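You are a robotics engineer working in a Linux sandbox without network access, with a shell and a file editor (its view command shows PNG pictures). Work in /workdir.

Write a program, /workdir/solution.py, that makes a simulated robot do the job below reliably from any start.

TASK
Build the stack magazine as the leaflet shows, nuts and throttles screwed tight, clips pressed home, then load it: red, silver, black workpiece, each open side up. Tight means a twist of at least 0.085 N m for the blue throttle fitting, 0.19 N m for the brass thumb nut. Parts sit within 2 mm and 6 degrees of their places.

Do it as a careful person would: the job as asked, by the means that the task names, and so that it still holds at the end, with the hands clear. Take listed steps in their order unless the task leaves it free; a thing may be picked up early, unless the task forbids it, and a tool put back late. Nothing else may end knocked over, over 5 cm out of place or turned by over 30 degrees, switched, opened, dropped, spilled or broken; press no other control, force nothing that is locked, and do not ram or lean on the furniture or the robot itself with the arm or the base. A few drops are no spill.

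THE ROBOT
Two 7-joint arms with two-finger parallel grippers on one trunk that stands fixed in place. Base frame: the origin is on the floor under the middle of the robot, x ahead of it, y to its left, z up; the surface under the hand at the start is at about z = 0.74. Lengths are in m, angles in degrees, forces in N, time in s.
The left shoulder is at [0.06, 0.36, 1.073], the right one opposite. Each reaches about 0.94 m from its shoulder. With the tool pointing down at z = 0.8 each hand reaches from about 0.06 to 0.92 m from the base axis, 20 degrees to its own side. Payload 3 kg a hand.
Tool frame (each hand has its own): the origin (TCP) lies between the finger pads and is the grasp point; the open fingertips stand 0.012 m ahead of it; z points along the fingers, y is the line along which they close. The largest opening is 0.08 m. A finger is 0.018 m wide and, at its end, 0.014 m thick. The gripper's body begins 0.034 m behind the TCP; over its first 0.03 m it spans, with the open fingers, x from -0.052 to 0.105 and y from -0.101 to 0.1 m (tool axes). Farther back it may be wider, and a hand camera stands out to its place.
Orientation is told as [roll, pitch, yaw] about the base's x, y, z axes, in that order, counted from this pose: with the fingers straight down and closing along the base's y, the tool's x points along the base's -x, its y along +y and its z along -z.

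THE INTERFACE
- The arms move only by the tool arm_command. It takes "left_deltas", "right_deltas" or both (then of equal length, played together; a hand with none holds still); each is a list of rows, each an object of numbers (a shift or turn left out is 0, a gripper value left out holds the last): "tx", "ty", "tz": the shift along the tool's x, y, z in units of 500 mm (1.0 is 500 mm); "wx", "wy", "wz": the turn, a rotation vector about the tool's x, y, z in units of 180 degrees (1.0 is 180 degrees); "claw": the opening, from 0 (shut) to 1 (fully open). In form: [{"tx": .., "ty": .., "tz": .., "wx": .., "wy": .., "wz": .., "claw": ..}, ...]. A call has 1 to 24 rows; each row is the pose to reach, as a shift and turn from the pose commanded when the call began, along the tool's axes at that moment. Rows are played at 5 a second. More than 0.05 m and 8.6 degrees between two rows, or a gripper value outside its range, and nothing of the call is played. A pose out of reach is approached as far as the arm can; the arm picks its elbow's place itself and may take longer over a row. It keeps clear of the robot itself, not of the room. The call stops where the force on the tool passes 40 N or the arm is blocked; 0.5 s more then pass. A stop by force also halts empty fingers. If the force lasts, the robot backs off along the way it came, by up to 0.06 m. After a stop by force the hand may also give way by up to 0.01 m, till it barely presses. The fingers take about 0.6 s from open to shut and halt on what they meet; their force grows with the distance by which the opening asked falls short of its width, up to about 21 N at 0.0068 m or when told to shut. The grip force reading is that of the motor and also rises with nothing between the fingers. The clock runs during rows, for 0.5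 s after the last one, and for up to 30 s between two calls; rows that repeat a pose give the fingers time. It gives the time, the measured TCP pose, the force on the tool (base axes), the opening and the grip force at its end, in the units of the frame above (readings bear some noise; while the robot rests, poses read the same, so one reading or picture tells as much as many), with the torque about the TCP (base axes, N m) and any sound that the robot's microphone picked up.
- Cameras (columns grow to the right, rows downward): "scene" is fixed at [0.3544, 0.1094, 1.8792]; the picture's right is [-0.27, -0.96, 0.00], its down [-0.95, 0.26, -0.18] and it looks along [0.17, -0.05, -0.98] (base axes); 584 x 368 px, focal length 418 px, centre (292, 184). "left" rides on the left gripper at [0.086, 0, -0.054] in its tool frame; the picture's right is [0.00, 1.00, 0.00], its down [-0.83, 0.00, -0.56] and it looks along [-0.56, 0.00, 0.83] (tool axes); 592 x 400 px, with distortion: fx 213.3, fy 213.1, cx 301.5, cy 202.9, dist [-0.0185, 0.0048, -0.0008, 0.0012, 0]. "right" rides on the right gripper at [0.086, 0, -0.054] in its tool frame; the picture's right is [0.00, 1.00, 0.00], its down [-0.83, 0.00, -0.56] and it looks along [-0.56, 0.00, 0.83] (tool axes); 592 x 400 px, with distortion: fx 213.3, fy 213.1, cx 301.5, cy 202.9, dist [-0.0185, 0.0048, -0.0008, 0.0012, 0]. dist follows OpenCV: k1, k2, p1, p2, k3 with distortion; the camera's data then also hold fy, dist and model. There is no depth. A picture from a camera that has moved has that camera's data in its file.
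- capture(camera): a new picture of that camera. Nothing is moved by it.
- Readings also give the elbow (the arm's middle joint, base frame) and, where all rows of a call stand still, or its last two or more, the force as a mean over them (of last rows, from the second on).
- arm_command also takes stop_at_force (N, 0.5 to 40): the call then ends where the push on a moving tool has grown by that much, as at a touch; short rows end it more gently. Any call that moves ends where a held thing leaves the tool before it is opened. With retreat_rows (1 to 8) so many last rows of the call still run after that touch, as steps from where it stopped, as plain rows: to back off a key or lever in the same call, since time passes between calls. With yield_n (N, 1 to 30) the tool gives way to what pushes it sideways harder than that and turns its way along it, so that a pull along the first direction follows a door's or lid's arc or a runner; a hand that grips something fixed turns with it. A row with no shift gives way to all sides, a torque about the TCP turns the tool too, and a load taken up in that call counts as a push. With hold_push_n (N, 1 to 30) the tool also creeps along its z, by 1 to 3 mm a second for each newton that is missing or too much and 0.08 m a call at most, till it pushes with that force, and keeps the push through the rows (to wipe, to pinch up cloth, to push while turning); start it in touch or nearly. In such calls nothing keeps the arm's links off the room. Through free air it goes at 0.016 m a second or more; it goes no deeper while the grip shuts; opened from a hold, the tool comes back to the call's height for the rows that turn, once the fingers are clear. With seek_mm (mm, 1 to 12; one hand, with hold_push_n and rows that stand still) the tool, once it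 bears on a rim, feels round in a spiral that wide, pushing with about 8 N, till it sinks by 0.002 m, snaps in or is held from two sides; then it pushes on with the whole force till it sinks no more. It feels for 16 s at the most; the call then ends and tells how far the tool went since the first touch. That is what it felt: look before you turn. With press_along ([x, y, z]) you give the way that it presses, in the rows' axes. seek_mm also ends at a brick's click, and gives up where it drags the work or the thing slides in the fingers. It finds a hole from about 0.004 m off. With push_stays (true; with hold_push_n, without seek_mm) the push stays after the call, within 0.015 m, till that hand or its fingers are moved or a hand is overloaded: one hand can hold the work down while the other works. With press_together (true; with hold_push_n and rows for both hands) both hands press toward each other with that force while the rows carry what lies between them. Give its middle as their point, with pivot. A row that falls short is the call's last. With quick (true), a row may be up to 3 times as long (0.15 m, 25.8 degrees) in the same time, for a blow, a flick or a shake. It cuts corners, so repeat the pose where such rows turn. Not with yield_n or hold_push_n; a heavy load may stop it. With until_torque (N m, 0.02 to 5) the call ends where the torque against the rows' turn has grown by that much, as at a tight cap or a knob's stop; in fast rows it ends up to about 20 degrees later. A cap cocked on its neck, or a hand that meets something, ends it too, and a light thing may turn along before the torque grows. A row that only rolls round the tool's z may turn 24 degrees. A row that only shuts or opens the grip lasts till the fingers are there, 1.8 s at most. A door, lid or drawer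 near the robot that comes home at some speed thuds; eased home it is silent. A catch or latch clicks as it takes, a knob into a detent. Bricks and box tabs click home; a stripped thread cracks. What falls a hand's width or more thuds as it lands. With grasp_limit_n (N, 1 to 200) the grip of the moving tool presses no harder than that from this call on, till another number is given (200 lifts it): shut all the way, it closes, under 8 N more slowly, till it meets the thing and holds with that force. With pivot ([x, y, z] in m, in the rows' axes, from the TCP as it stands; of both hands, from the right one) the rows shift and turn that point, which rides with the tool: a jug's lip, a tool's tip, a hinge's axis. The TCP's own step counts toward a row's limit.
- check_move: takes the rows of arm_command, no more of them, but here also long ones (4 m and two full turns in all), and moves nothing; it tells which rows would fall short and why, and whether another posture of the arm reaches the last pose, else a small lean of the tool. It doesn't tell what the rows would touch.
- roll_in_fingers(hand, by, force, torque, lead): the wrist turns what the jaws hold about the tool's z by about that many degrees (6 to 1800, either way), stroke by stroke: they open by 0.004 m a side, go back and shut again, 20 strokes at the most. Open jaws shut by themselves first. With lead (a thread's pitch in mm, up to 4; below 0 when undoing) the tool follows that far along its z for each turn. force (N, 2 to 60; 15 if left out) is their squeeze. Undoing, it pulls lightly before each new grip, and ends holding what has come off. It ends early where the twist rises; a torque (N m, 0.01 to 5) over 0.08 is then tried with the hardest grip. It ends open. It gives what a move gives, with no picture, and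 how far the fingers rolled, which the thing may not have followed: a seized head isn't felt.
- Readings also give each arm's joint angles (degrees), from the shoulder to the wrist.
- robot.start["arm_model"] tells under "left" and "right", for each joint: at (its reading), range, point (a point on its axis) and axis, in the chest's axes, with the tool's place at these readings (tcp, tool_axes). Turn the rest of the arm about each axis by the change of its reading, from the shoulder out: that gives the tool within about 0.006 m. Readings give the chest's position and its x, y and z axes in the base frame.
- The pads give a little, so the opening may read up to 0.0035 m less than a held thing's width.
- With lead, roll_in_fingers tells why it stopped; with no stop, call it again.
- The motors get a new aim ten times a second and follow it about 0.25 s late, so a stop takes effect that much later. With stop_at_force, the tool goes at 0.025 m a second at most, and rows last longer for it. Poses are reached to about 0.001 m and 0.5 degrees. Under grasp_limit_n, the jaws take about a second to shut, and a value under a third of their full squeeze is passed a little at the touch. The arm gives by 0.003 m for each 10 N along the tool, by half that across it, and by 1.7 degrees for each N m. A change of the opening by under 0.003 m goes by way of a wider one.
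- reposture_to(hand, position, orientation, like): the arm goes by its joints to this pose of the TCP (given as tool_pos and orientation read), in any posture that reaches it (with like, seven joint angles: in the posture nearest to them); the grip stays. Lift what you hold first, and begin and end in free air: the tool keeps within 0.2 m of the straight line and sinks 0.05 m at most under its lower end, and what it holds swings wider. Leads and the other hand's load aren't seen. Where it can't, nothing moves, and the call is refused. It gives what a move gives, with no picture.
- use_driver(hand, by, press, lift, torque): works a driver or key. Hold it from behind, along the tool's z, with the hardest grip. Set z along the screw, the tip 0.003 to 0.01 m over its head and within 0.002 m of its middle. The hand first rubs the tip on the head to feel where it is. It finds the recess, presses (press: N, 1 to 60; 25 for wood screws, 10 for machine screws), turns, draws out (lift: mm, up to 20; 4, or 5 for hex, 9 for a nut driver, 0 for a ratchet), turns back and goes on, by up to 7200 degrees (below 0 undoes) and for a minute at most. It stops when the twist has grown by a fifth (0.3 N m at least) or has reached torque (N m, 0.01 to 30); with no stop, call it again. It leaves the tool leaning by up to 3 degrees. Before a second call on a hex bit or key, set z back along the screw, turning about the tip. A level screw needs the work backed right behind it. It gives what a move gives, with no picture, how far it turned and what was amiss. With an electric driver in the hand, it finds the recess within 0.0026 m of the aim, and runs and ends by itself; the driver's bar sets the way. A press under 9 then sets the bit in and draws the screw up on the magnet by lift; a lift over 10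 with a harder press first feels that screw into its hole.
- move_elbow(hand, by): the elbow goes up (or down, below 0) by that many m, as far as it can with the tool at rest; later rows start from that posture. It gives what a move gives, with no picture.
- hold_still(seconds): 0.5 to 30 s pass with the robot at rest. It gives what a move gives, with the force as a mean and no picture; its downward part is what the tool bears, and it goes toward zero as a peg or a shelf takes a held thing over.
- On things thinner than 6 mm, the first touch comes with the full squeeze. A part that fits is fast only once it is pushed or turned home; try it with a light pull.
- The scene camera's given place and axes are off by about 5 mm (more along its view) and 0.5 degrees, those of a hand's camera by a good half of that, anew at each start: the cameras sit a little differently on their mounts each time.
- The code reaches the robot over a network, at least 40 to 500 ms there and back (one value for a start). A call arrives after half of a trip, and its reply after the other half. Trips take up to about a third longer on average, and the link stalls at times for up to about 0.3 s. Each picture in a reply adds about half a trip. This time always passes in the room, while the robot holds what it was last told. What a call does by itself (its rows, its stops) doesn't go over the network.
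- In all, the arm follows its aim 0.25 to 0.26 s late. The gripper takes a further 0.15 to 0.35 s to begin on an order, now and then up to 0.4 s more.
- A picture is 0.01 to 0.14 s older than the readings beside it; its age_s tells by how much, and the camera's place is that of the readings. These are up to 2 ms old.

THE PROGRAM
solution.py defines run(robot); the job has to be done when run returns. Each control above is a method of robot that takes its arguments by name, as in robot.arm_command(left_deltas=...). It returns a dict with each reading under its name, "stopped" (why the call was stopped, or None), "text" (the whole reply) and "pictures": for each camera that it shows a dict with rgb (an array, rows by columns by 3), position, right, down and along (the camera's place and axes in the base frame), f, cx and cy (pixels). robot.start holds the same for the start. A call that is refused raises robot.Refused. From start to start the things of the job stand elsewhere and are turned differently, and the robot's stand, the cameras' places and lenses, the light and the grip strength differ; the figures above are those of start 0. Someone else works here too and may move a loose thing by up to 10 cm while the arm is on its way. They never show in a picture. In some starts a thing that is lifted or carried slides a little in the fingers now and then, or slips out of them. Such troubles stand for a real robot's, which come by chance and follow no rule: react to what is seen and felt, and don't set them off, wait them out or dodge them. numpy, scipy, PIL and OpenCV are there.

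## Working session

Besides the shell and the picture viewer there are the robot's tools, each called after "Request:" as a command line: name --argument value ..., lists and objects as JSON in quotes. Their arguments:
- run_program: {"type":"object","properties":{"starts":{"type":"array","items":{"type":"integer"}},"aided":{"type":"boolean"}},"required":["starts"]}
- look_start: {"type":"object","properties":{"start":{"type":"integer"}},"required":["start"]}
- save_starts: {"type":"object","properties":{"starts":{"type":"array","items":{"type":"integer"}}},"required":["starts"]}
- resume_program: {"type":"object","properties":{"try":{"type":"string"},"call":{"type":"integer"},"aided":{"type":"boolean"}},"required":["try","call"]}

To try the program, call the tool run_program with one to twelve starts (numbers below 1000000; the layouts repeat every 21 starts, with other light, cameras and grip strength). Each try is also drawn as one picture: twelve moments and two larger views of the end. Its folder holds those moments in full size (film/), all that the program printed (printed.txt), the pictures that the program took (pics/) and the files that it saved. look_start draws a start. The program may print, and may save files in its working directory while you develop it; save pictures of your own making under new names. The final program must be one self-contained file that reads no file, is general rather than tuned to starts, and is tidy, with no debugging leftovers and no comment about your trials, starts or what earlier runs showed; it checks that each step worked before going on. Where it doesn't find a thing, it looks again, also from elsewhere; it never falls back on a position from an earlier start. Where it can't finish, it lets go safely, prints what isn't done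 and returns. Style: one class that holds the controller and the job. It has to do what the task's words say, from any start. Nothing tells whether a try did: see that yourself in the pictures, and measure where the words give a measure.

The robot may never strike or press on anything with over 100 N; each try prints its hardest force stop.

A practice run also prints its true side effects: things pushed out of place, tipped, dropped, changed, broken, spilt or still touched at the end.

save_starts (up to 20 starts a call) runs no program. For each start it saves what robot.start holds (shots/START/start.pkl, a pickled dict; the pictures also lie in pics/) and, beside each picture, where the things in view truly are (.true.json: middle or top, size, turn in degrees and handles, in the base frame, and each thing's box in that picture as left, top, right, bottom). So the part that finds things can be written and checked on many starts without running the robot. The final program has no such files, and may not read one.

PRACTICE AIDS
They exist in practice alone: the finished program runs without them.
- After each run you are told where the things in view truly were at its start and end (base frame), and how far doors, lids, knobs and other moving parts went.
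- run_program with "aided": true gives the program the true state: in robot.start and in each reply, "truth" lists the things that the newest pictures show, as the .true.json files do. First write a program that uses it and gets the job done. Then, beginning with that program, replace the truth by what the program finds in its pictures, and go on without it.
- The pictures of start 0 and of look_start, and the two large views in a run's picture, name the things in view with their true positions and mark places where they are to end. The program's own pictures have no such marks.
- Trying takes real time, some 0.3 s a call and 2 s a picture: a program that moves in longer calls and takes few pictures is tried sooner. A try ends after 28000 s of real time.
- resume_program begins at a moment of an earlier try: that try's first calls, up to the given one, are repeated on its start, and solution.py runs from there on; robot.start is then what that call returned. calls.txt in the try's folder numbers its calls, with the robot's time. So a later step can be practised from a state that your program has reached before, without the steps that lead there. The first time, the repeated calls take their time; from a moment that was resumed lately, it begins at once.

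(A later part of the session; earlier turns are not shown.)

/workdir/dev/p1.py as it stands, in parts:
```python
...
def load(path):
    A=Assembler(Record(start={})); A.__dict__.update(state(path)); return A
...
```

```bash
cd /workdir/dev; cat p1.py; echo ------; cat p5.py; echo ------; cat c9.py; echo -----; cat off.py; echo ----; cat mk.py e0.py j.sh lg.sh hist.py; ls ../runs
```

```text
from off import *
import glob
def topmap(A,area=(.3,1.1,-.62,.68),s=1,extra=()):
    H=A.heights(); x0,x1,y0,y1=area
    im=np.dstack([np.clip(255-H*2500,40,255)]*3).astype(np.uint8); im[A.furniture>0]=(im[A.furniture>0]*[1,.6,.6]).astype(np.uint8); im[(A.free==0)&(H==0)]=(200,200,255)
    for P,c in extra: im[cells(P)]=c
    a,b=cells(np.array([x0,y0])),cells(np.array([x1,y1]))
    im=im[a[0]:b[0],a[1]:b[1]].transpose(1,0,2)[::-1,::-1]
    return cv2.resize(np.ascontiguousarray(im),None,fx=s,fy=s,interpolation=cv2.INTER_NEAREST)
def load(path):
    A=Assembler(Record(start={})); A.__dict__.update(state(path)); return A
if __name__=='__main__':
    mont('m',[topmap(load(p)) for p in('019_start15/ck_50.pkz','019_start16/ck_64.pkz','019_start18/ck_32.pkz','019_start19/ck_51.pkz')],2)
------
from off import *
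for name in KINDS:
    if not KINDS[name].grips or 'silver' in name or 'black' in name: continue
    for i in range(1,len(rests(name))):
        turned,T=quarter_turn(name,i); o=[]
        for g in T:
            r=[]
            for F in (rests(name)[i],turned):
                tool=F@g.pose; P=apply(tool,hand_points(g.gap)); n=len(BODY)
                r.append(f'{np.degrees(norm(lean_of(tool))):.0f}:{P[:-n,2].min()*1e3:.0f},{P[-n:,2].min()*1e3:.0f}')
            o.append('>'.join(r))
        print(name[:6],i,'->',rest_of(name,turned),size(name,rests(name)[i]).round(),' '.join(o))
------
"""planner dry run: c9.py plain K.. | c9.py drop SEED N"""
from p1 import *
import glob,copy
S={}
for f in sorted(glob.glob('../runs/0[12]*_start*/ck_32.pkz')): S[int(f.split('start')[1].split('/')[0])%21]=f[8:]
def world(k):
    if k in S: return load(S[k])
    parts,H,free=pickle.load(open(f'map{k}.pkl','rb'))
    A=Assembler(Record(start={})); A.parts=[new_part(p.kind,p.frame) for p in parts]; A.furniture=H; A.free=free; A.plate=A.parts[0]
    for p in A.parts:
        if p.name=='reed': p.carrier=[q for q in A.parts if q.name=='holder'][0]
    return A
def desc(pl):
    g=pl.hold.grip; rel=untwist(inv(g.pose)@g.approach); T=pl.part.frame@pl.hold.spin@g.pose
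    return f'{pl.hold.hand[0]}{np.degrees(norm(lean_of(T))):.0f}'+(f'x{g.pose[0,3]*1e3:.0f}' if abs(g.pose[0,3])>.02 else '')+(f'S{np.degrees(norm(rel[3:])):.0f}' if norm(rel[3:])>.01 else '')+f'({pl.cost:.0f})'
def dostep(A,st):
    o='';n=0
    if not A.places(st,padded(with_parts(A.furniture,[A.plate]))): A.plate.frame=shift(-.025)@A.plate.frame; o+='DRAW '
    for _ in range(7):
        try: pl=A.next_move(st)
        except RuntimeError: o+='NONE'; pl=Record(part=[p for p in A.parts if p.name==st.name][0]); break
        o+=(pl.part.name if pl.part.name!=st.name else '')+desc(pl)
        if pl.spot is None: break
        pl.part.frame=pl.spot; pl.part.carrier=None; o+=f'>{rest_of(pl.part.name,pl.spot) or ""} '
    else: o+='LOOP'
    finish(A,st,pl.part); return o
def finish(A,st,part):
    A.parts=[p for p in A.parts if p is not part]; A.done.append(st); A.plate.shape=assembly([d for d in A.done if not d.fall])
if __name__=='__main__':
  if sys.argv[1]=='plain':
    for k in map(int,sys.argv[2:]):
        A=world(k); t0=time.time(); out=[st.name[:4]+':'+dostep(A,st) for st in LEAFLET]
        print(k,round(time.time()-t0),' '.join(o for o in out if '>' in o or 'NONE' in o or 'DRAW' in o or 'S' in o),flush=True)
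  else:
    for seed in range(int(sys.argv[2]),int(sys.argv[3])):
        R=np.random.default_rng(seed); k=R.integers(20); A=world(k); i=R.integers(18)
        if k==15: A.plate.frame=shift(-.025)@A.plate.frame
        for st in LEAFLET[:i]: finish(A,st,[p for p in A.parts if p.name==st.name][0])
        st=LEAFLET[i]; part=[p for p in A.parts if p.name==st.name][-1]
        A.parts=[p for p in A.parts if p is part or p.name!=st.name]
        H=A.heights(part); home=part.frame; idx=R.integers(len(rests(st.name)))
        if st.name in('rail','cylinder','pusher','bridge') and size(st.name,rests(st.name)[idx])[2]>45: idx=0
        for _ in range(200):
            a=R.uniform(0,1)**2; xy=home[:2,3]*(1-a)+a*A.target(st)[:2,3]+R.normal(0,.02,2)
            F=shift(*xy,TABLE)@turn('z',heading(home)+R.normal(0,25) if size(st.name,np.eye(4))[0]>90 else R.uniform(0,360))@rests(st.name)[idx]
            P=apply(F,skin(part.shape,.004)); h=H[cells(P)]
            if h.max()==0 and A.free[cells(P)].all(): break
            if h.max()<.015 and (h>0).mean()>.6: F=raised(F,h.max()); break
        part.frame=F; part.carrier=None; t0=time.time(); o=dostep(A,st)
        print(seed,'L',k,st.name,'rest',idx,np.round(F[:3,3]*1e3),o,f'{time.time()-t0:.0f}s',flush=True)
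-----
"""offline helpers for runs made with the dev harness"""
import sys,pickle,zlib,time,os
os.chdir('/workdir/dev')
for f in('a_geom','b_see','c_plan','d_job'): exec(open(f'src/{f}.py').read())
np.set_printoptions(suppress=True,linewidth=200,precision=2)
def mm(T): return untwist(T)*[1e3,1e3,1e3,57.296,57.296,57.296]
def loadrun(run,label=True,only=None):
    D=pickle.load(open(f'../runs/{run}/dev.pkl','rb')); V=[]
    for d in D['views']:
        if only is not None and d['n'] not in only: continue
        im=np.float32(cv2.imdecode(d['png'],1)); fx,fy,cx,cy,dist=d['intr']
        v=Record(n=d['n'],hand=d['hand'],tool=d['tool'],mount=D['mounts'][d['hand']],gap=d['gap'],image=im,level=float(np.median(im)),fx=fx,fy=fy,cx=cx,cy=cy,dist=dist,parts=d['parts'])
        if label: label_colours(v,D['tones'][v.hand])
        V.append(v)
    return D,V
def state(path): return pickle.loads(zlib.decompress(open('../runs/'+path,'rb').read()))
def draw(v,parts=(),s=2,crop=None,gain=None):
    g=gain or 235/np.percentile(v.image,99.5)
    im=cv2.resize(np.uint8(np.clip(v.image*g,0,255)),None,fx=s,fy=s,interpolation=cv2.INTER_CUBIC)
    for name,F in parts:
        sh=SHAPES[name] if isinstance(name,str) else name
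        seen=inv(camera(v))@F; eye=inv(seen)[:3,3]
        if norm(eye)>.6: continue
        P,_,_=outline(sh,eye,max(.001,.012*norm(eye))); P=P[~hidden(sh,eye,P)]; L=apply(seen,P); L=L[L[:,2]>.02]
        for x,y in (project(v,L)+.5)*s-.5:
            if 0<=x<im.shape[1]-1 and 0<=y<im.shape[0]-1: im[int(round(y)),int(round(x))]=(255,0,255)
    if crop: im=im[crop[1]*s:crop[3]*s,crop[0]*s:crop[2]*s]
    cv2.putText(im,str(getattr(v,'n','')),(3,14),0,.5,(255,255,0),1)
    return im
def mont(name,ims,cols):
    h=max(i.shape[0] for i in ims); w=max(i.shape[1] for i in ims); rows=-(-len(ims)//cols)
    M=np.zeros((rows*h,cols*w,3),np.uint8)
    for k,i in enumerate(ims): M[k//cols*h:k//cols*h+i.shape[0],k%cols*w:k%cols*w+i.shape[1]]=i
    cv2.imwrite(f'/workdir/v/{name}.png',M[...,::-1])
----
"""mk.py [experiment.py [checkpoint.pkz]] -> ../solution.py ; no args: the clean program"""
import sys,base64,re
s=''.join(open(f'/workdir/dev/src/{f}.py').read() for f in('a_geom','b_see','c_plan','d_job'))
open('/workdir/dev/main.py','w').write(s)
if len(sys.argv)>1:
    s+=open('/workdir/dev/src/z_dev.py').read()
    s+='STATE=%r\nCALL0=%d\n'%((base64.b85encode(open(sys.argv[2],'rb').read()).decode(),int(re.findall(r'ck_(\d+)',sys.argv[2])[0])) if len(sys.argv)>2 else (None,0))
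    s+=open(sys.argv[1]).read()+'\ndef run(robot): devrun(robot, body)\n'
open('/workdir/solution.py','w').write(s)
compile(s,'solution.py','exec')
def body(A): A.run()
#!/bin/bash
# j.sh RUN PATTERN [from to width]: compact job log
awk -v a=${3:-0} -v b=${4:-99999} '/^\[/{n=substr($1,2)+0} n>=a && n<=b' /workdir/runs/$1/job.txt | grep -E "$2" | sed -E 's/ +/ /g; s/\[ /[/g; s/the twist at the wrist rose to the torque asked for/TIGHT/; s/it turns too hard, or the strokes slip, at about/SLIP/; s/it sank and bears again.*comm/sank/; s/; the commanded pose.*//; s/stopped in row/row/; s/0\.00/.00/g; s/ $//' | cut -c1-${5:-150}
#!/bin/bash
# lg.sh run from to : compact log between call numbers
awk -v a=$2 -v b=$3 '{n=substr($1,2)+0} n>=a && n<=b' /workdir/runs/$1/log.txt | sed -E 's/arm_ //; s/stop_at_force/saf/; s/stopped in row ([0-9]+) \([a-z]+ hand\): the force on the tool changed.*/STOP@\1/; s/; the commanded pose.*//; s/ +/ /g; s/\[ /[/g; s/[{}\x27]//g; s/, /,/g; s/the [a-z]+ tool went since the first touch:/went/' | cut -c1-${4:-260}
"""hist.py RUN [name]: changes in the true places"""
import sys,pickle,numpy as np
D=pickle.load(open(f'/workdir/runs/{sys.argv[1]}/dev.pkl','rb')); out=[]
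for k,h in D['truth'].items():
    if len(sys.argv)>2 and sys.argv[2] not in k: continue
    seen=[]
    for n,c,y,t in h:
        s=(tuple(c),t)
        if not any(np.abs(np.array(c)-c0).max()<float(sys.argv[3] if len(sys.argv)>3 else .004) and abs((t or 0)-(t0 or 0))<5 for c0,t0 in seen): out.append((n,k,c,y,t)); seen.append(s)
for o in sorted(out,key=lambda o:o[0]):
    if o[0]>1 or len(sys.argv)>2: print(*o)
002_start0
003_start0
004_start0
005_start0
006_start1
006_start10
006_start11
006_start12
006_start2
006_start3
006_start4
006_start5
006_start6
006_start7
006_start8
006_start9
007_start1
007_start10
008_start1
009_start1
010_start1
011_start1
012_start1
013_start1
014_start0
015_start0
016_start1
017_start0
017_start13
017_start14
018_start0
018_start10
018_start13
018_start3
018_start4
019_start10
019_start15
019_start16
019_start17
019_start18
019_start19
```

```bash
cd /workdir/dev; export OMP_NUM_THREADS=1 OPENBLAS_NUM_THREADS=1; python p5.py; grep -h "slipped" ../runs/*/job.txt | grep -v fetch | grep -v mount | grep -v travel | grep -v insert| sort | uniq -c | head -20; grep -h "located" ../runs/*/job.txt | cut -c1-90
```

```text
bridge 1 -> 2 [ 20.  78. 102.] 57:41,35>33:48,50 65:41,26>25:48,64
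bridge 2 -> 1 [102.  20.  78.] 
bridge 3 -> 2 [102.  78.  20.] 33:2,4>57:48,43 26:2,16>64:49,35 15:1,34>75:51,24 57:1,-4>33:48,50 65:1,-14>25:48,64
rail 1 -> 0 [ 27.  16. 149.] 57:64,59>33:8,10 65:64,49>25:8,24
rail 2 -> 1 [149.  27.  16.] 33:2,4>57:60,55 26:2,16>64:61,47 15:1,34>75:63,36
cylind 1 -> 0 [ 22.  22. 145.] 57:63,57>33:3,5 65:63,47>25:3,19
cylind 2 -> 3 [145.  22.  22.] 33:2,4>57:58,53 26:2,16>64:59,45 15:2,34>75:61,34
cylind 3 -> 0 [ 22.  22. 145.] 57:62,57>33:3,5 65:62,47>25:3,19
cylind 4 -> 3 [145.  22.  22.] 33:2,4>57:58,53 26:2,16>64:59,45 15:2,34>75:61,34
cylind 5 -> 3 [145.  22.  22.] 33:2,4>57:58,53 26:2,16>64:59,45 15:1,34>75:61,34
pusher 1 -> 0 [22. 41. 96.] 57:38,32>33:2,5 65:38,23>25:2,18
pusher 2 -> 3 [96. 22. 41.] 33:11,13>57:34,28 26:11,25>64:35,21 15:11,43>75:36,9
pusher 3 -> 0 [22. 41. 96.] 57:38,32>33:2,5 65:38,23>25:2,18
pusher 4 -> 3 [96. 22. 41.] 33:11,13>57:34,28 26:11,25>64:35,21 15:11,43>75:36,9
pusher 5 -> 3 [96. 41. 22.] 33:2,4>57:34,28 26:2,16>64:35,21 15:1,34>75:36,9
tube 1 -> 0 [70. 50. 50.] 33:15,17>57:42,37 26:15,29>64:43,29 15:15,47>75:45,18 57:15,9>33:42,44 65:15,-1>25:42,58
red wo 1 -> 0 [25. 40. 40.] 33:10,12>57:6,1 26:10,24>64:7,-7 15:10,42>75:9,-18 57:10,4>33:6,8 65:10,-6>25:6,22
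red wo 2 -> 1 [40. 40. 25.] 33:3,5>57:20,14 26:3,17>64:20,6 15:3,35>75:22,-5 57:3,-3>33:19,21 65:3,-13>25:19,35
stop 1 -> 0 [30. 56. 18.] 33:2,4>57:12,6 26:2,16>64:13,-1 15:2,34>75:14,-13 57:2,-4>33:11,14 65:1,-14>25:11,27
stop 2 -> 0 [18. 31. 56.] 33:18,20>57:12,6 26:18,32>64:13,-1 15:18,50>75:14,-13 57:18,12>33:11,14 65:18,2>25:11,27
stop 3 -> 1 [18. 56. 31.] 33:5,8>57:-1,-6 26:5,20>64:0,-14 15:5,38>75:2,-25 57:5,-0>33:-1,1 65:5,-10>25:-1,15
nut 1 -> 0 [21. 24. 24.] 33:2,5>57:2,-3 26:2,16>64:3,-11 15:2,35>75:5,-22 57:2,-3>33:2,4 65:2,-13>25:2,18
nut 2 -> 1 [24. 24. 21.] 33:2,4>57:6,0 26:2,16>64:6,-8 15:1,34>75:8,-19 57:1,-4>33:5,7 65:1,-14>25:5,21
thrott 1 -> 0 [35. 16. 16.] 33:2,4>57:16,11 26:2,16>64:17,3 15:1,34>75:18,-9 57:1,-4>33:15,18 65:1,-14>25:16,32
thrott 2 -> 1 [16. 16. 35.] 33:8,10>57:-3,-8 26:8,22>64:-2,-16 15:8,40>75:-0,-27 57:8,2>33:-3,-1 65:7,-8>25:-3,13
sensor 1 -> 0 [24. 25. 19.] 33:2,4>57:6,0 26:2,16>64:7,-7 15:1,34>75:8,-19 57:2,-4>33:5,8 65:1,-14>25:5,21
sensor 2 -> 0 [19. 25. 25.] 33:3,5>57:6,0 26:3,17>64:7,-7 15:3,35>75:8,-19 57:3,-3>33:5,8 65:3,-13>25:5,21
sensor 3 -> 0 [24. 25. 19.] 33:2,4>57:6,0 26:2,16>64:7,-7 15:1,34>75:8,-19 57:1,-4>33:5,8 65:1,-14>25:5,21
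sensor 4 -> 0 [19. 25. 25.] 33:3,5>57:6,0 26:3,17>64:7,-7 15:3,35>75:8,-19 57:3,-3>33:5,8 65:3,-13>25:5,21
sensor 5 -> 3 [19. 25. 24.] 33:2,5>57:0,-5 26:2,17>64:1,-13 15:2,35>75:2,-25 57:2,-3>33:-1,2 65:2,-13>25:-0,16
pin 1 -> 0 [31. 14. 14.] 33:1,4>57:12,7 26:1,16>64:13,-1 15:1,34>75:15,-12 57:1,-4>33:12,14 65:1,-14>25:12,28
pin 2 -> 1 [14. 14. 31.] 33:6,8>57:-5,-11 26:6,20>64:-4,-18 15:6,38>75:-3,-30 57:6,-0>33:-6,-3 65:6,-10>25:-6,10
reed 1 -> 0 [23. 24. 11.] 33:2,4>57:4,-1 26:2,16>64:5,-9 15:1,34>75:7,-20 57:1,-4>33:3,6 65:1,-14>25:4,20
reed 2 -> 0 [11. 23. 24.] 33:2,4>57:4,-1 26:2,16>64:5,-9 15:2,34>75:7,-20 57:2,-4>33:3,6 65:2,-13>25:4,20
reed 3 -> 1 [11. 24. 23.] 33:2,4>57:-7,-13 26:2,16>64:-7,-21 15:1,34>75:-5,-32 57:1,-4>33:-8,-6 65:1,-14>25:-8,8
      1 [143] !! call the rail slipped out of the fingers
      1 [169] !! call the bridge slipped out of the fingers
      1 [203] !! call the nut slipped out of the fingers
      1 [230] !! call the nut slipped out of the fingers
      1 [244] !! call the nut slipped out of the fingers
      1 [40] !! call the rail slipped out of the fingers
      2 [41] !! call the rail slipped out of the fingers
      1 [93] !! call the pusher slipped out of the fingers
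[99]   !located pusher [493.9 386.7 740. ] 50 ['[493.9 386.7 740. ] 50 m1.00 s0.71 c0.91',
[47]   !located rail [712.3 208.8 776.1] 100 tilt 173 ['[712.3 208.8 776.1] 100 tilt 173 m
[236]   !located nut [605.6   3.9 740. ] 0 ['[605.6   3.9 740. ] 0 m1.14 s0.88 c0.86', '[6
[250]   !located nut [630.   47.3 761.1] -118 tilt 178 ['[630.   47.3 761.1] -118 tilt 178
[149]   !located rail [885.6 382.3 748.1] -166 tilt 90 ['[885.6 382.3 748.1] -166 tilt 90 
[466]   !located rail [691.5 -36.3 753.1] 100 tilt 75 ['[606.9 108.2 815.4] 1 tilt 90 m0.8
[228]   !located nut [526.1 -39.5 781.8] 39 tilt 176 ['[525.6 -38.1 740. ] 0 m1.07 s0.78 c
[306]   !located plate [778.8 -22.  740. ] -86 ['[778.8 -22.  740. ] -86 m0.59 s0.52 c0.90
[377]   !located plate [770.8 -24.9 740. ] -88 ['[770.8 -24.9 740. ] -88 m0.61 s0.52 c0.88
[175]   !located bridge [ 893.8 -377.2  740. ] 24 ['[ 893.8 -377.2  740. ] 24 m1.12 s0.63 
[271]   !located plate [755.5  -9.9 740. ] -93 ['[755.5  -9.9 740. ] -93 m0.61 s0.55 c0.89
[59]   !located plate [584.7  36.9 740. ] 95 ['[584.7  36.9 740. ] 95 m0.67 s0.23 c0.71', 
[67]   !located plate [587.   37.2 740. ] 93 ['[587.   37.2 740. ] 93 m0.67 s0.34 c0.72', 
[95]   !located plate [585.2  37.1 740. ] 95 ['[585.2  37.1 740. ] 95 m0.66 s0.24 c0.71', 
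[104]   !located plate [587.3  37.4 740. ] 93 ['[587.3  37.4 740. ] 93 m0.68 s0.37 c0.73',
[122]   !located silver workpiece [ 421.1 -181.6  740. ] -0 ['[ 421.1 -181.6  740. ] -0 m1
[137]   !located plate [587.8  37.1 740. ] 93 ['[587.8  37.1 740. ] 93 m0.67 s0.42 c0.72',
[145]   !located plate [587.9  37.1 740. ] 93 ['[587.9  37.1 740. ] 93 m0.67 s0.41 c0.72',
[153]   !located plate [587.9  37.1 740. ] 93 ['[587.9  37.1 740. ] 93 m0.67 s0.41 c0.72',
[161]   !located plate [587.9  37.1 740. ] 93 ['[587.9  37.1 740. ] 93 m0.66 s0.41 c0.73',
[204]   !located plate [585.1  36.9 740. ] 95 ['[585.1  36.9 740. ] 95 m0.66 s0.24 c0.71',
[217]   !located plate [587.1  37.3 740. ] 93 ['[587.1  37.3 740. ] 93 m0.67 s0.35 c0.73',
[225]   !located plate [587.8  37.2 740. ] 93 ['[587.8  37.2 740. ] 93 m0.67 s0.42 c0.73',
[233]   !located plate [588.   37.2 740. ] 93 ['[588.   37.2 740. ] 93 m0.67 s0.42 c0.72',
[249]   !located silver workpiece [ 421.1 -181.7  740. ] -0 ['[ 421.1 -181.7  740. ] -0 m1
[264]   !located plate [587.8  37.2 740. ] 93 ['[587.8  37.2 740. ] 93 m0.66 s0.42 c0.72',
[272]   !located plate [587.8  37.2 740. ] 93 ['[587.8  37.2 740. ] 93 m0.67 s0.43 c0.73',
[280]   !located plate [587.9  37.2 740. ] 93 ['[587.9  37.2 740. ] 93 m0.67 s0.42 c0.73',
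[288]   !located plate [587.8  37.2 740. ] 93 ['[587.8  37.2 740. ] 93 m0.67 s0.43 c0.73',
[311]   !located plate [587.9  37.2 740. ] 93 ['[587.9  37.2 740. ] 93 m0.66 s0.41 c0.73',
[319]   !located plate [587.9  37.2 740. ] 93 ['[587.9  37.2 740. ] 93 m0.67 s0.41 c0.72',
[327]   !located plate [587.8  37.2 740. ] 93 ['[587.8  37.2 740. ] 93 m0.67 s0.41 c0.73',
[335]   !located plate [587.9  37.1 740. ] 93 ['[587.9  37.1 740. ] 93 m0.67 s0.41 c0.73',
[378]   !located plate [585.1  37.  740. ] 95 ['[585.1  37.  740. ] 95 m0.66 s0.24 c0.71',
[388]   !located plate [587.2  37.2 740. ] 93 ['[587.2  37.2 740. ] 93 m0.67 s0.34 c0.72',
[396]   !located plate [587.9  37.1 740. ] 93 ['[587.9  37.1 740. ] 93 m0.67 s0.42 c0.73',
[404]   !located plate [587.9  37.2 740. ] 93 ['[587.9  37.2 740. ] 93 m0.67 s0.41 c0.72',
[46]   !located rail [712.8 233.9 747.7] 79 tilt 89 ['[712.8 233.9 747.7] 79 tilt 89 m0.94
[296]   !located plate [745.6  17.  740. ] -91 ['[745.6  17.  740. ] -91 m0.68 s0.53 c0.89
[116]   !located rail [979.2 312.3 740. ] 55 ['[979.2 312.3 740. ] 55 m0.82 s0.92 c0.99', 
```

```bash
cd /workdir/dev; cat e5.py | head -40; grep -h "strokes slip" ../runs/*/log.txt | sed -E 's/.*(it turns too hard[^;]*).*/\1/' | sort | uniq -c; for r in 019_start1{7,8,9}; do echo $r; ./j.sh $r 'roll|==|torq' | head -40 | cut -c1-100; done
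```

```text
DEV.cap=1300
def mz(A,h): return A.readings[h+'_moment'][2]
def stroke(A,h,deg,pace,**o):
    T=A.tool(h); n=int(abs(deg)/pace+.5)
    ok=A.play({h:[T@turn('z',deg*k/n) for k in range(1,n+1)]},**o)
    return ok, mm(inv(T)@A.tool(h))
def proof(A,h,deg,pace,tq,w):
    T=A.tool(h); A.set_gap(h,0); b=mz(A,h); f=A.readings[h+'_finger_force']
    ok,d=stroke(A,h,deg,pace,**({'until_torque':tq} if tq else {})); m=[mz(A,h)]; F=A.readings[h+'_ft_force']
    for _ in range(3): A.call('hold_still',seconds=.5); m.append(mz(A,h))
    job('  proof',deg,pace,tq,'STOP' if not ok else '',d,'base',b,'m',m,'F',F,'grip',f,A.gap(h),'t',DEV.t)
    A.set_gap(h,w); A.play({h:[T@turn('z',d[5]*(1-k/6)) for k in range(1,7)]}) if 0 else A.move(h,T)
    return ok
def body(A):
    A.survey()
    for i in (0,1,11): A.persist(A.mount,LEAFLET[i])
    st=LEAFLET[12]; k=KINDS['nut']
    def get():
        p=A.fetch(st); A.insert(st); A.inspect(p,st,p.hand,k.thread); return p
    part=A.persist(get)
    h=hand=nearer_hand(part.frame[:3,3]); point=np.r_[part.frame[:2,3],A.target(st)[2,3]+k.turn_at]
    outward = np.cross(point - shoulder(hand), UP)
    leans = [np.radians(degrees) * outward / norm(outward) for degrees in range(15)]
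    lean = next((lean for lean in leans if stretch(hand, tool_at(point, lean, 0)) < 0.708), leans[-1])
    job('lean',np.degrees(norm(lean)))
    goal=tool_at(point,lean,middle_yaw(hand,point)+60); w=.034
    A.approach(hand, raised(goal, 0.03)); A.move(hand, raised(goal, 0.007), 0.005, gap=w, stop_at_force=6); A.move(hand, goal, 0.003, stop_at_force=6)
    A.call('roll_in_fingers',hand=h,by=1080,force=60,torque=.21,lead=.8); job('t',DEV.t)
    A.move(h,goal,.003)
    A.call('roll_in_fingers',hand=h,by=1080,force=60,torque=.21,lead=.8); job('t',DEV.t)
    A.move(h,goal,.003)
    for _ in range(10):
        if not proof(A,h,120,12,.2,w): break
        A.move(h,goal,.003)
    for deg,pace,tq in ((30,3,.19),(30,3,.21),(30,3,.23),(30,3,.26),(30,3,None),(48,12,None),(30,3,.21),(30,3,.19)):
        A.move(h,goal,.003); proof(A,h,deg,pace,tq,w)
    for tq in (.2,.22):
        A.move(h,goal,.003); A.call('roll_in_fingers',hand=h,by=200,force=60,torque=tq,lead=.8)
    A.move(h,raised(goal,-.002),.003,stop_at_force=4)
    job('deeper',A.tool(h)[2,3]-goal[2,3])
      1 it turns too hard, or the strokes slip, at about 0.19 N m 
      1 it turns too hard, or the strokes slip, at about 0.19 N m | q [14, 44, 16, 94, -17, 44, -48]
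      1 it turns too hard, or the strokes slip, at about 0.21 N m 
      1 it turns too hard, or the strokes slip, at about 0.21 N m | q [17, 44, 12, 93, -12, 43, -31]
      1 it turns too hard, or the strokes slip, at about 0.22 N m 
      1 it turns too hard, or the strokes slip, at about 0.22 N m | q [4, 47, 28, 93, -28, 47, -110]
      1 it turns too hard, or the strokes slip, at about 0.24 N m 
      1 it turns too hard, or the strokes slip, at about 0.24 N m | q [5, 47, 28, 93, -29, 47, -110]
019_start17
[32] == 0 rail t=71
[51] == 1 rail t=157
[84] == 2 bridge t=244
[120] roll 1080.0 7 [717.3 -67. 813.5]
[123] roll 340.0 3 [721. -78. 812.4] the grip shut on nothing
[270] roll 0.0 0 [716.3 -66. 815. ] the jaws are shut, and hold nothing
[272] roll 0.0 0 [716.3 -66. 816. ] the jaws are shut, and hold nothing
019_start18
[32] == 0 rail t=64
[49] == 1 rail t=133
[129] == 2 bridge t=305
[168] roll 1080.0 7 [686.6 -109.6 813.5]
[171] roll 880.0 6 [688.3 -107.2 814.6]
[318] roll 200.0 3 [685.8 -106.9 813.4]
[320] roll 27.0 2 [687.2 -109.5 815.3] TIGHT
[330] !stop row 5 (right hand): the torque grew by the amount asked
019_start19
[32] == 0 rail t=53
[51] == 1 rail t=123
[116] == 1 rail t=244
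[116] == 1 rail t=244
[116] == 1 rail t=244
[116] == 1 rail t=244
[116] == 1 rail t=244
```

```bash
cd /workdir/dev; grep -h "inspect " ../runs/01[789]*/job.txt | grep -v '!!' | sed -E 's/^\[[0-9]+\] +inspect //; s/ d .*//' | python -c "
import sys,re,collections
D=collections.defaultdict(list)
for l in sys.stdin:
    m=re.match(r'(.*) s([\d.]+) c([\d.]+)',l)
    if m: D[m[1]].append((float(m[2]),float(m[3])))
for k,v in D.items(): print(k,len(v),' '.join(f'{a:.2f}/{b:.2f}'.replace('0.','.') for a,b in sorted(v)[:14]))
"; ./j.sh 019_start10 '.' 38 70 | cut -c1-170
```

```text
rail 22 .34/.33 .83/.99 .84/.99 .84/.99 .84/.99 .84/.99 .85/.99 .85/.99 .85/.99 .85/.99 .86/.99 .86/.99 .87/.99 .87/.99
stop 2 .76/.84 .79/.84
pusher 2 .62/.90 .65/.90
cylinder 7 .63/.96 .64/.95 .67/.96 .72/.92 .72/.97 .74/.95 .77/.98
throttle 29 .65/.83 .67/.80 .67/.85 .68/.75 .68/.80 .68/.82 .68/.82 .68/.83 .69/.80 .70/.72 .70/.81 .70/.82 .70/.82 .70/.84
pin 2 .76/.93 .78/.95
sensor 2 .79/.78 .87/.94
reed 4 .65/.89 .67/.88 .81/.54 .82/.61
bridge 8 .65/.92 .66/.97 .68/.96 .69/.94 .70/.91 .72/.94 .78/.97 .78/.97
nut 40 .78/.70 .78/.77 .79/.76 .79/.78 .79/.79 .79/.80 .80/.78 .80/.78 .80/.80 .81/.78 .81/.82 .82/.77 .82/.77 .83/.76
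tube 1 .71/.52
red workpiece 1 .23/.64
silver workpiece 1 .55/.90
black workpiece 1 .57/.86
[40] picked gap 15.9
[41] !stop row 15 (left hand): the held thing left the tool
[41] !! call the rail slipped out of the fingers
[41] == 0 rail t=108
[44] plate plate s0.61 c0.75 d [-0.1 0.1 -0. 0. 0. -0.1]
[44] inspect rail s0.34 c0.33 #1 d [-0.2 -0.5 4.5 0.1 0.1 -0.1]
[44] == 1 rail t=110
[44] plan rail [759.4 371.6 740. ] 65 l lean 0 x 0 slant 0 cost 2
[46] see rail s0.84 c0.97 d [-0.1 -0. -0. -0. 0. -0.1]
[51] picked gap 15.8
[53] held rail s0.77 c0.97 d [0. 0.1 -2. -0.2 -0.2 0.1]
[59] !located plate [584.7 36.9 740. ] 95 ['[584.7 36.9 740. ] 95 m0.67 s0.23 c0.71', '[747.5 4. 740. ] 93 m0.46 s0.13 c0.51', '[659.4 137.3 740. ] -1
[59] !plate plate s0.23 c0.71 d [-0.5 -1. 0. -0. -0. -0.9]
[61] held rail s0.78 c0.97 d [-0.1 0. -0. -0.1 0. 0.1]
[67] !located plate [587. 37.2 740. ] 93 ['[587. 37.2 740. ] 93 m0.67 s0.34 c0.72', '[747.9 9.7 740. ] 93 m0.47 s0.16 c0.51', '[644.5 -107.2 740. ] 17
[67] !plate plate s0.34 c0.72 d [0.2 -2.4 0. -0. -0. -0.4]
[69] held rail s0.76 c0.97 d [-0.1 -0. 0. -0. 0. -0. ]
```

```bash
cd /workdir/runs; ls 017_start13 | head -40 | tr '\n' ' '; cat 017_start13/printed.txt | head; cd ../dev; for r in 017_start13 017_start14 017_start0 018_start0 018_start13 018_start3 018_start4 018_start10; do echo $r; ./j.sh $r 'roll|== 1[234]' | sed -E 's/\[[0-9. -]+ ([0-9.]+)\]/z\1/' | cut -c1-70 | tr '\n' ';' | cut -c1-900; echo; done
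```

```text
calls.txt ck_117.pkz ck_133.pkz ck_157.pkz ck_182.pkz ck_196.pkz ck_213.pkz ck_231.pkz ck_249.pkz ck_265.pkz ck_282.pkz ck_309.pkz ck_32.pkz ck_324.pkz ck_351.pkz ck_367.pkz ck_384.pkz ck_401.pkz ck_51.pkz ck_68.pkz ck_85.pkz ck_93.pkz dev.pkl film film.png job.txt log.txt pics printed.txt solution.py The magazine is built and loaded.
017_start13
[153] roll 1080.0 z 805.6;[154] roll 174.0 z 805.9 TIGHT;[177] roll 1070.0 z 804.8;[178] roll 721.0 z 805.4;[179] roll 411.0 z 805.1;[180] roll 569.0 z 805.4;[189] roll 232.0 z 804.8 the arm has no room for the strokes;[190] roll 342.0 z 804.9;[191] roll 459.0 z 804.4;[192] roll 539.0 z 804.9;[193] roll 586.0 z 805.5 TIGHT;[282] == 12 nut t=1189;[303] roll 1070.0 z 820.6;[304] roll 900.0 z 818.5;[305] roll 900.0 z 818.7;[306] roll 900.0 z 819.4;[307] roll 900.0 z 819.8;[309] == 12 nut t=1570;[317] roll 890.0 z 818.6;[318] roll 900.0 z 818.9;[319] roll 900.0 z 819.2;[320] roll 900.0 z 820.3;[321] roll 95.0 z 819.4 TIGHT;[324] == 13 nut t=1880;[346] roll 1050.0 z 820.2;[347] roll 900.0 z 817.4;[348] roll 463.0 z 816.3 TIGHT;[351] == 14 tube t=2107;

017_start14

017_start0
[155] roll 1032.0 z 803.2 TIGHT;[182] roll 890.0 z 804.5 it has come off its thread and is still held ;[183] roll 184.0 z 804.1 TIGHT;[268] == 12 nut t=678;[290] roll 1070.0 z 821.1;[291] roll 900.0 z 820.3;[292] roll 900.0 z 820.4;[293] roll 900.0 z 820.4;[294] roll 208.0 z 819.4 SLIP 0.21 N m;[296] == 12 nut t=1022;[303] roll 890.0 z 820.0;[304] roll 900.0 z 820.7;[305] roll 900.0 z 820.2;[306] roll 900.0 z 820.1;[307] roll 900.0 z 820.3;[309] == 12 nut t=1356;[317] roll 1070.0 z 819.9;[318] roll 900.0 z 820.0;[319] roll 605.0 z 819.5 SLIP 0.22 N m;[320] roll 990.0 z 820.6;[321] roll 900.0 z 820.8;[323] == 12 nut t=1714;[331] roll 1070.0 z 820.1;[332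] roll 785.0 z 819.7 SLIP 0.24 N m;[333] roll 864.0 z 819.4 SLIP 0.19 N m;[334] roll 1060.0 z 820.4;[335] roll 900.0 z 819.5;[337] == 12 nut t=2088;[345] roll 1070.0 z 820.0;[346] roll 900.0 z 819.7;[347] roll 900.0 z 819.9;[348] roll 830.0

018_start0
[70] roll 720.0 5 [700.1 229.3 798. ];[72] roll 354.0 5 [700.3 228.9 799. ] TIGHT;[74] roll 2.0 2 [699.8 230.2 800. ] TIGHT;[101] roll 720.0 6 z798.4;[103] roll 313.0 4 z798.7 TIGHT;[105] roll 2.0 2 z799.5 TIGHT;[112] roll 300.0 3 z800.3;[205] roll 720.0 6 z813.9;[207] roll 720.0 6 z815.3;[208] roll 720.0 6 z814.4;[210] roll 720.0 6 z817.6;[213] roll 710.0 7 z818.4 TIGHT;[215] roll 78.0 3 z816.4 TIGHT;

018_start13
[70] roll 720.0 6 z797.5;[73] roll 372.0 5 z798.7 TIGHT;[75] roll 64.0 2 [708.2 198.5 800. ] TIGHT;[100] roll 720.0 6 z798.3;[102] roll 354.0 5 z798.6 TIGHT;[104] roll 352.0 9 z800.1;[105] roll 43.0 2 z800.5 TIGHT;[107] roll 49.0 2 z799.9 TIGHT;[114] roll 300.0 4 z800.4;

018_start3
[69] roll 720.0 6 z798.2;[71] roll 345.0 5 z797.7 TIGHT;[73] roll 2.0 2 z799.6 TIGHT;[97] roll 720.0 6 [779.2 47.4 798. ];[99] roll 334.0 5 [779.3 47.3 798. ] TIGHT;[102] roll 2.0 2 z799.4 TIGHT;[109] roll 300.0 3 z799.6;[249] roll 720.0 6 z813.6;[251] roll 720.0 6 z812.9;[253] roll 720.0 6 z813.7;[255] roll 720.0 6 z816.7;[257] roll 720.0 6 z816.4;[259] roll 720.0 6 z816.7;[261] roll 720.0 6 z816.7;[263] roll 720.0 6 z817.6;[266] roll 720.0 6 z816.6;[278] roll 370.0 5 z816.7 TIGHT;[280] roll 720.0 6 [757.9 -65.2 817. ];[282] roll 720.0 7 z816.5;[285] roll 294.0 4 z815.4 TIGHT;[286] roll 720.0 5 z816.5;[288] roll 720.0 5 z816.8;[290] roll 720.0 5 z816.5;[292] roll 720.0 5 z816.5;[294] roll 720.0 5 z815.9;[312] roll 0.0 0 z822.4 the jaws are shut, and hold nothing;[315] roll 0.0 0 z822.4 the jaws are shut, and hold nothing;[318] roll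 0.0 0 z822.4 the jaws are shut, and hold nothing;[321] 

018_start4
[69] roll 720.0 6 z798.6;[71] roll 344.0 5 z798.7 TIGHT;[73] roll 2.0 2 z799.7 TIGHT;[99] roll 720.0 6 z796.2;[101] roll 344.0 5 z798.6 TIGHT;[103] roll 2.0 2 z799.5 TIGHT;[110] roll 300.0 5 z800.2;[214] roll 720.0 6 z813.2;[216] roll 720.0 6 z814.7;[218] roll 720.0 6 z814.2;[220] roll 406.0 5 z816.5 TIGHT;[222] roll 720.0 6 z816.5;[224] roll 165.0 5 z816.5 TIGHT;[226] roll 720.0 5 z816.3;[227] roll 720.0 7 z816.3;[228] roll 720.0 5 z816.7;[241] roll 428.0 7 z816.2 TIGHT;[242] roll 720.0 5 z816.4;[245] roll 720.0 5 z816.4;[248] roll 720.0 5 [726.9 -49.3 817. ];[250] roll 720.0 5 z816.4;[253] roll 720.0 6 z814.5;[255] roll 157.0 5 z816.4 TIGHT;[257] roll 720.0 5 z816.4;[259] roll 720.0 6 z816.7;[277] roll 0.0 0 z822.2 the jaws are shut, and hold nothing;[280] roll 0.0 0 z822.2 the jaws are shut, and hold nothing;[283] roll 0.0 0 z822.2 the jaws are shut, and hold nothing;[286] roll 0.0 0 

018_start10
[88] roll 720.0 5 z798.2;[91] roll 323.0 4 z799.3 TIGHT;[92] roll 2.0 2 z799.4 TIGHT;[121] roll 720.0 5 z798.5;[124] roll 355.0 5 z799.4 TIGHT pop;[140] roll 2.0 2 z799.5 TIGHT;[147] roll 300.0 3 z800.4;[227] roll 720.0 5 z814.6;[229] roll 720.0 5 z814.2;[231] roll 720.0 5 z814.5;[233] roll 720.0 5 [614.2 80.7 819. ];[235] roll 720.0 5 z817.6;[237] roll 720.0 6 z818.1;[239] roll 720.0 6 z817.8;[241] roll 720.0 6 z817.2;[243] roll 720.0 6 z817.3;[253] roll 390.0 5 z817.5 TIGHT;[255] roll 720.0 6 z818.4;[258] roll 720.0 6 z817.7;[261] roll 720.0 6 z818.6;[263] roll 720.0 6 z818.4;[265] roll 720.0 6 z818.1;[268] roll 720.0 6 z818.5;[270] roll 720.0 6 z819.3;[272] roll 720.0 6 z817.6;[282] roll 720.0 5 z818.5;[284] roll 720.0 5 z817.1;[286] roll 720.0 5 z818.2;[288] roll 720.0 5 z818.6;[291] roll 720.0 5 [614.1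 84.5 818. ];[293] roll 720.0 5 z817.6;[295] roll 720.0 5 z819.1;[297] roll 72.0 3
```

```bash
cd /workdir/dev; ./j.sh 019_start18 'proof|roll|deeper|lean' 160 400 | cut -c1-170; ./j.sh 019_start17 'proof|roll|deeper|lean' 110 400 | cut -c1-170 | head -12; cat ../runs/017_start13/job.txt | tail -3
```

```text
[164] lean 0.0
[168] roll 1080.0 7 [686.6 -109.6 813.5]
[171] roll 880.0 6 [688.3 -107.2 814.6]
[177] proof 120 12 0.2 [0. 0. 0. 0. 0. -0.1] base 0.01 m [0.02, 0.06, -0.01, 0.03] F [3.0, -3.7, 0.4] grip 24.2 0.0241 t 551.5
[185] proof 120 12 0.2 [0. 0. 0. 0.1 0. -0. ] base 0.02 m [0.01, 0.01, 0.03, -0.02] F [1.7, -1.3, 0.4] grip 24.0 0.0236 t 562.6
[193] proof 120 12 0.2 [0. 0. 0. 0.1 0. -0. ] base 0.0 m [0.01, 0.0, 0.01, 0.0] F [0.7, -1.6, -0.8] grip 24.0 0.0239 t 572.8
[201] proof 120 12 0.2 [0. -0. 0. 0. 0. -0.1] base -0.01 m [0.04, 0.03, 0.01, 0.03] F [0.8, -0.8, -0.6] grip 24.2 0.0239 t 583.0
[209] proof 120 12 0.2 [0. 0. 0. 0. 0. -0.1] base -0.01 m [-0.03, 0.0, 0.02, 0.0] F [1.5, -1.8, 0.0] grip 24.1 0.0239 t 593.2
[217] proof 120 12 0.2 [0. 0. 0. 0. -0. -0.] base 0.0 m [0.02, -0.03, -0.01, 0.03] F [-0.5, -0.4, 0.0] grip 24.3 0.0238 t 603.5
[225] proof 120 12 0.2 [-0. -0. 0. -0. 0. 0.] base 0.02 m [-0.01, 0.01, 0.03, 0.01] F [0.1, 0.3, -0.9] grip 24.1 0.0238 t 613.7
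[233] proof 120 12 0.2 [0. 0. 0. -0. 0. 0.] base 0.05 m [-0.01, -0.02, 0.02, 0.02] F [0.4, 1.3, 0.4] grip 23.4 0.0236 t 623.9
[241] proof 120 12 0.2 [0. 0. 0. 0. 0. -0.1] base 0.0 m [0.02, -0.02, 0.03, 0.03] F [1.8, -1.1, 0.8] grip 23.6 0.024 t 634.3
[249] proof 120 12 0.2 [0.1 0.1 0. 0.1 0. -0. ] base 0.01 m [-0.02, 0.02, 0.02, 0.0] F [0.5, -1.2, 0.0] grip 24.3 0.0236 t 644.3
[258] proof 30 3 0.19 [-0. 0. 0. 0. 0. -0.1] base 0.0 m [0.03, 0.02, 0.02, 0.05] F [0.0, 0.6, 0.6] grip 24.2 0.0236 t 655.4
[266] proof 30 3 0.21 [0. 0. 0. 0. 0. -0.1] base -0.01 m [0.01, 0.02, 0.02, 0.04] F [-0.8, 0.1, 0.6] grip 24.0 0.024 t 665.6
[274] proof 30 3 0.23 [0.1 0.1 0. 0.1 0. -0. ] base 0.0 m [0.05, 0.03, 0.01, 0.01] F [-0.4, -0.8, -0.5] grip 24.1 0.0233 t 675.9
[282] proof 30 3 0.26 [0. 0. 0. 0.1 0. -0.1] base 0.02 m [0.01, 0.01, -0.02, 0.05] F [0.7, -0.4, 0.7] grip 23.6 0.0238 t 686.0
[290] proof 30 3 None [0.1 -0.1 0. 0. 0. -0. ] base -0.04 m [0.03, -0.01, 0.05, -0.02] F [0.2, 0.4, 0.4] grip 24.6 0.0236 t 696.6
[298] proof 48 12 None [0.1 -0.1 0. 0. -0.1 0. ] base 0.0 m [0.05, 0.02, 0.04, 0.03] F [-0.8, 0.1, 0.4] grip 23.9 0.0235 t 706.9
[306] proof 30 3 0.21 [0. -0.1 0. -0.1 0. -0. ] base -0.01 m [-0.01, 0.0, 0.02, 0.01] F [0.4, 0.1, -0.2] grip 23.4 0.0238 t 717.3
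[314] proof 30 3 0.19 [-0. -0. 0. -0.1 0. -0.1] base -0.06 m [0.02, 0.03, -0.02, 0.0] F [0.0, -0.5, -0.6] grip 23.4 0.0242 t 727.6
[318] roll 200.0 3 [685.8 -106.9 813.4]
[320] roll 27.0 2 [687.2 -109.5 815.3] TIGHT
[321] deeper -.0017999620268166483
[326] proof 30 3 None [-0.2 0.6 -0.1 0.1 -0. 29.7] base 0.0 m [0.08, 0.01, -0.05, 0.01] F [-3.7, -1.9, 0.8] grip 23.7 0.0241 t 788.3
[333] proof 30 3 0.23 STOP [0.2 0.4 -0.3 -0.1 -0. 11.8] base -0.06 m [-0.1, -0.1, -0.01, 0.06] F [-0.3, -1.4, 1.1] grip 24.1 0.0239 t 800.3
[116] lean 0.0
[120] roll 1080.0 7 [717.3 -67. 813.5]
[123] roll 340.0 3 [721. -78. 812.4] the grip shut on nothing
[129] proof 120 12 0.2 [0.9 0.9 0. -0.1 -0. 120.4] base 0.02 m [0.03, 0.01, 0.02, 0.02] F [-1.2, -3.1, 1.4] grip 34.6 0.0 t 468.0
[137] proof 120 12 0.2 [0.5 0. -0.4 0.1 -0.1 120.2] base -0.03 m [0.01, 0.01, -0.01, 0.01] F [-0.2, 0.0, 1.0] grip 34.5 .0001 t 485.9
[145] proof 120 12 0.2 [0.3 -0.3 0.3 -0.2 0.3 120.3] base -0.03 m [0.01, -0.01, 0.01, 0.03] F [-0.3, -0.2, 0.5] grip 34.5 0.0 t 503.4
[153] proof 120 12 0.2 [0.1 -0.2 -1.1 -0.2 -0.1 120.4] base 0.0 m [-0.02, 0.0, 0.01, 0.02] F [-0.5, 0.2, 0.1] grip 35.2 .0002 t 520.8
[161] proof 120 12 0.2 [0.2 -0.5 0.7 -0.4 -0.5 120.2] base 0.01 m [0.02, 0.03, 0.01, 0.01] F [0.2, -1.0, -0.4] grip 35.0 .0001 t 538.2
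[169] proof 120 12 0.2 [-1. -1. -0.4 -0.3 -0.1 120.4] base -0.03 m [-0.02, 0.01, 0.0, -0.01] F [-0.6, 0.6, 0.5] grip 35.2 0.0 t 555.5
[177] proof 120 12 0.2 [-0.9 0. -0.2 -0.5 -0.2 120.2] base 0.0 m [0.01, 0.03, -0.03, 0.01] F [0.1, 0.0, -1.7] grip 34.9 0.0 t 572.7
[185] proof 120 12 0.2 [1.2 -0.3 -0.2 0.1 -0. 120.3] base 0.01 m [0.04, 0.03, -0.03, -0.02] F [0.4, -0.9, -0.8] grip 35.1 0.0 t 590.1
[193] proof 120 12 0.2 [-0.1 0.2 -1.2 0.4 -0.4 120. ] base 0.02 m [-0.03, 0.0, 0.01, 0.01] F [0.7, 0.3, 0.1] grip 34.7 .0001 t 607.6
[418]   plate plate s0.64 c0.80  d [ 0.3 -0.2 -0.   0.   0.   0. ]
[418]   inspect black workpiece s0.57 c0.86  d [0.6 1.3 0.  0.3 0.3 0. ]
[420] end 18 sim 2220.6 real 2297
```

```bash
cd /workdir/dev; ./lg.sh 019_start17 112 126 330; python hist.py 019_start17 nut; python hist.py 019_start17 plate 0.001 | tail -5; python - <<'E'
import pickle
D=pickle.load(open('/workdir/runs/019_start17/dev.pkl','rb')); print(D['truth'].keys())
E
cat ../shots/0/pics/*scene.true.json | head -c 1500
```

```text
[112] 306s r 5 saf: 5 at [717. -66.8 821.2] [-1. 0.4 104.5] F [0.1,0.9,-0.5] M [-0.03,0.09,-0.01] gap 23.6 44.8 STOP@5
[112] ## release off [-0.4 0.9 5.9]
[113] 308s r 1 gap: 32.2 at [717.6 -67.5 821. ] [-1. 0.4 105. ] F [0.4,-0.9,0.7] M [-0.03,0.0,0.02] gap 32.7 0.1 | q 
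[114] 310s r 4 at [717.7 -67.8 851.8] [-1. 0.4 105. ] F [-0.5,-0.1,0.1] M [-0.01,-0.01,0.01] gap 32.7 0.0 | q 
[115] 311s r 3 gap: 80.0 at [717.9 -67.8 880.7] [-1.1 0.4 105. ] F [0.0,-0.6,-0.8] M [0.01,0.03,0.02] gap 80.0 0.1 | q 
[116] ## plate plate s0.60 c0.94 d [0.2 0.4 -0. -0. 0. -0.1]
[116] ## inspect nut s0.83 c0.76 d [-0.1 -0.2 0.4 0.1 0.1 -0. ]
[116] ## lean 0.0
[117] 315s r 8 gap: 80.0 at [716.8 -65.5 845.8] [0.4 0.2 128.8] F [0.6,0.3,-0.5] M [-0.03,0.01,0.01] gap 80.0 0.1 | q [0,51,32,82,-31,55,-89]
[118] 317s r 5 saf: 6,gap: 34.0 at [715.7 -66.2 823.6] [-0.2 -0.3 129.2] F [-0.4,0.2,-1.1] M [-0.03,0.03,0.02] gap 33.5 0.0 | q 
[119] 319s r 3 saf: 6 at [716.8 -66.7 815.6] [-0.1 0.2 129.2] F [-0.8,-1.3,-0.6] M [-0.01,-0.01,0.03] gap 33.5 0.1 | q 
[120] 388s roll r 0 by: 1080,force: 60,torque: 0.21,lead: 0.8 at [717.3 -67. 813.5] [-0.8 0.4 -51.2] F [0.3,-0.2,-0.7] M [-0.02,0.03,0.0] gap 38.1 0.0 fingers rolled: 1080.0 strokes: 7 | q [29,50,-6,82,6,49,72]
[120] ## roll 1080.0 7 [717.3 -67. 813.5] 
[120] ## t 388.4
[121] 392s r 24 at [717.3 -65.7 814.9] [-0.6 0.1 -125.5] F [0.4,-0.1,0.4] M [0.01,0.02,0.01] gap 38.1 0.0 right hand out of reach,approached as far as the arm can: row 13 (row 13: joint 7 at its end (1 is at the shoulder); short by 0.0 m and 4.0 degrees) | q [69,83,-76,78,81,78,119]
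[121] ## !reach [far as the arm can: row 13 (row 13: joint 7 at its end (1 is at the shoulder); short by 0.0 m and 4.0 degrees)]
[122] 393s r 6 at [717.2 -66. 814.9] [-0.6 0. -126. ] F [-0.2,0.1,-0.3] M [0.01,0.03,0.02] gap 38.1 0.1 right hand out of reach,approached as far as the arm can: row 1 (row 1: joint 7 at its end (1 is at the shoulder); short by 0.0 m and 6.0 degrees) | q [70,87,-80,78,86,82,119]
[122] ## !reach [s far as the arm can: row 1 (row 1: joint 7 at its end (1 is at the shoulder); short by 0.0 m and 6.0 degrees)]
[123] 456s roll r 0 by: 1080,force: 60,torque: 0.21,lead: 0.8 at [721. -78. 812.4] [-0.4 1.1 70.5] F [1.0,-0.6,-0.5] M [-0.01,-0.04,-0.09] gap 3.6 44.5 fingers rolled: 340.0 strokes: 3 stopped: the grip shut on nothing | q [34,50,-14,83,13,49,-54]
[123] ## roll 340.0 3 [721. -78. 812.4] the grip shut on nothing 
[123] ## t 456.0
[124] 459s r 10 at [716.7 -67.5 813.4] [0.2 0.4 113.2] F [-0.3,-0.1,0.8] M [0.0,0.05,-0.02] gap 0.0 34.6 stopped in row 9 (right hand): the held thing left the tool
[124] ## !stop stopped in row 9 (right hand): the held thing left the tool
[125] 460s r 1 gap: 0.0 at [716.5 -67. 813.4] [0.2 0.4 113.2] F [0.5,0.1,-0.5] M [-0.01,0.0,0.02] gap 0.0 34.6 | q 
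[126] 464s r 10 until_torque: 0.2 at [716. -68.2 813.4] [-0.4 0. -7.2] F [-1.2,-3.1,1.4] M [-0.01,0.01,0.03] gap 0.0 34.0 | q [44,52,-25,83,25,51,18]
123 feeder base plate [0.746, -0.008, 0.771] -90.0 0
124 feeder base plate [0.745, 0.0, 0.771] -89.0 0
130 feeder base plate [0.746, 0.014, 0.771] -90.0 0
154 feeder base plate [0.746, 0.016, 0.771] -90.0 0
170 feeder base plate [0.746, 0.017, 0.771] -90.0 0
dict_keys(['feeder base plate', 'gold guide rail', 'white pusher', 'orange link pin', 'red end stop', 'blue tube bridge', 'clear magazine tube', 'red workpiece', 'silver workpiece', 'black workpiece', 'push cylinder', 'blue throttle fitting', 'black reed switch'])
{"time_s": 0.0, "things": [{"name": "feeder base plate", "centre": [0.7, 0.075, 0.771], "size": [0.36, 0.096, 0.061], "yaw": -90.0, "tilt": 0, "foot_top_z": [0.74, 0.801], "box": [202, 106, 336, 171]}, {"name": "gold guide rail", "centre": [0.74, 0.362, 0.753], "size": [0.15, 0.016, 0.027], "yaw": -90.0, "tilt": 0, "foot_top_z": [0.74, 0.767], "box": [136, 140, 193, 161]}, {"name": "gold guide rail", "centre": [0.886, 0.417, 0.753], "size": [0.15, 0.016, 0.027], "yaw": 89.0, "tilt": 0, "foot_top_z": [0.74, 0.767], "box": [106, 97, 163, 117]}, {"name": "white pusher", "centre": [0.678, 0.366, 0.751], "size": [0.096, 0.041, 0.022], "yaw": -77.0, "tilt": 0, "foot_top_z": [0.74, 0.762], "box": [150, 157, 188, 187]}, {"name": "orange link pin", "centre": [0.505, 0.301, 0.756], "size": [0.014, 0.014, 0.032], "yaw": -92.0, "tilt": 0, "foot_top_z": [0.74, 0.772]}, {"name": "red end stop", "centre": [0.839, 0.37, 0.756], "size": [0.018, 0.056, 0.031], "yaw": -179.0, "tilt": 0, "foot_top_z": [0.74, 0.771], "box": [144, 112, 167, 125]}, {"name": "blue tube bridge", "centre": [0.843, -0.229, 0.75], "size": [0.102, 0.078,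 0.02], "yaw": 39.0, "tilt": 0, "foot_top_z": [0.74, 0.76], "box": [337, 46, 380, 86]}, {"name": "clear magazine tube", "centre": [0.595, -0.113, 0.775], "size": [0.05, 0.05, 0.07], "yaw": 138.0, "tilt": 0, "foot_top_z": [0.74, 0.81], "box": [335, 141, 357, 164]}, {"name": "red workpiece", "centre": [0.526, -0.235, 0.752], "size": [0.04, 0.04, 0.025], "yaw": 150.0, "tilt"
```

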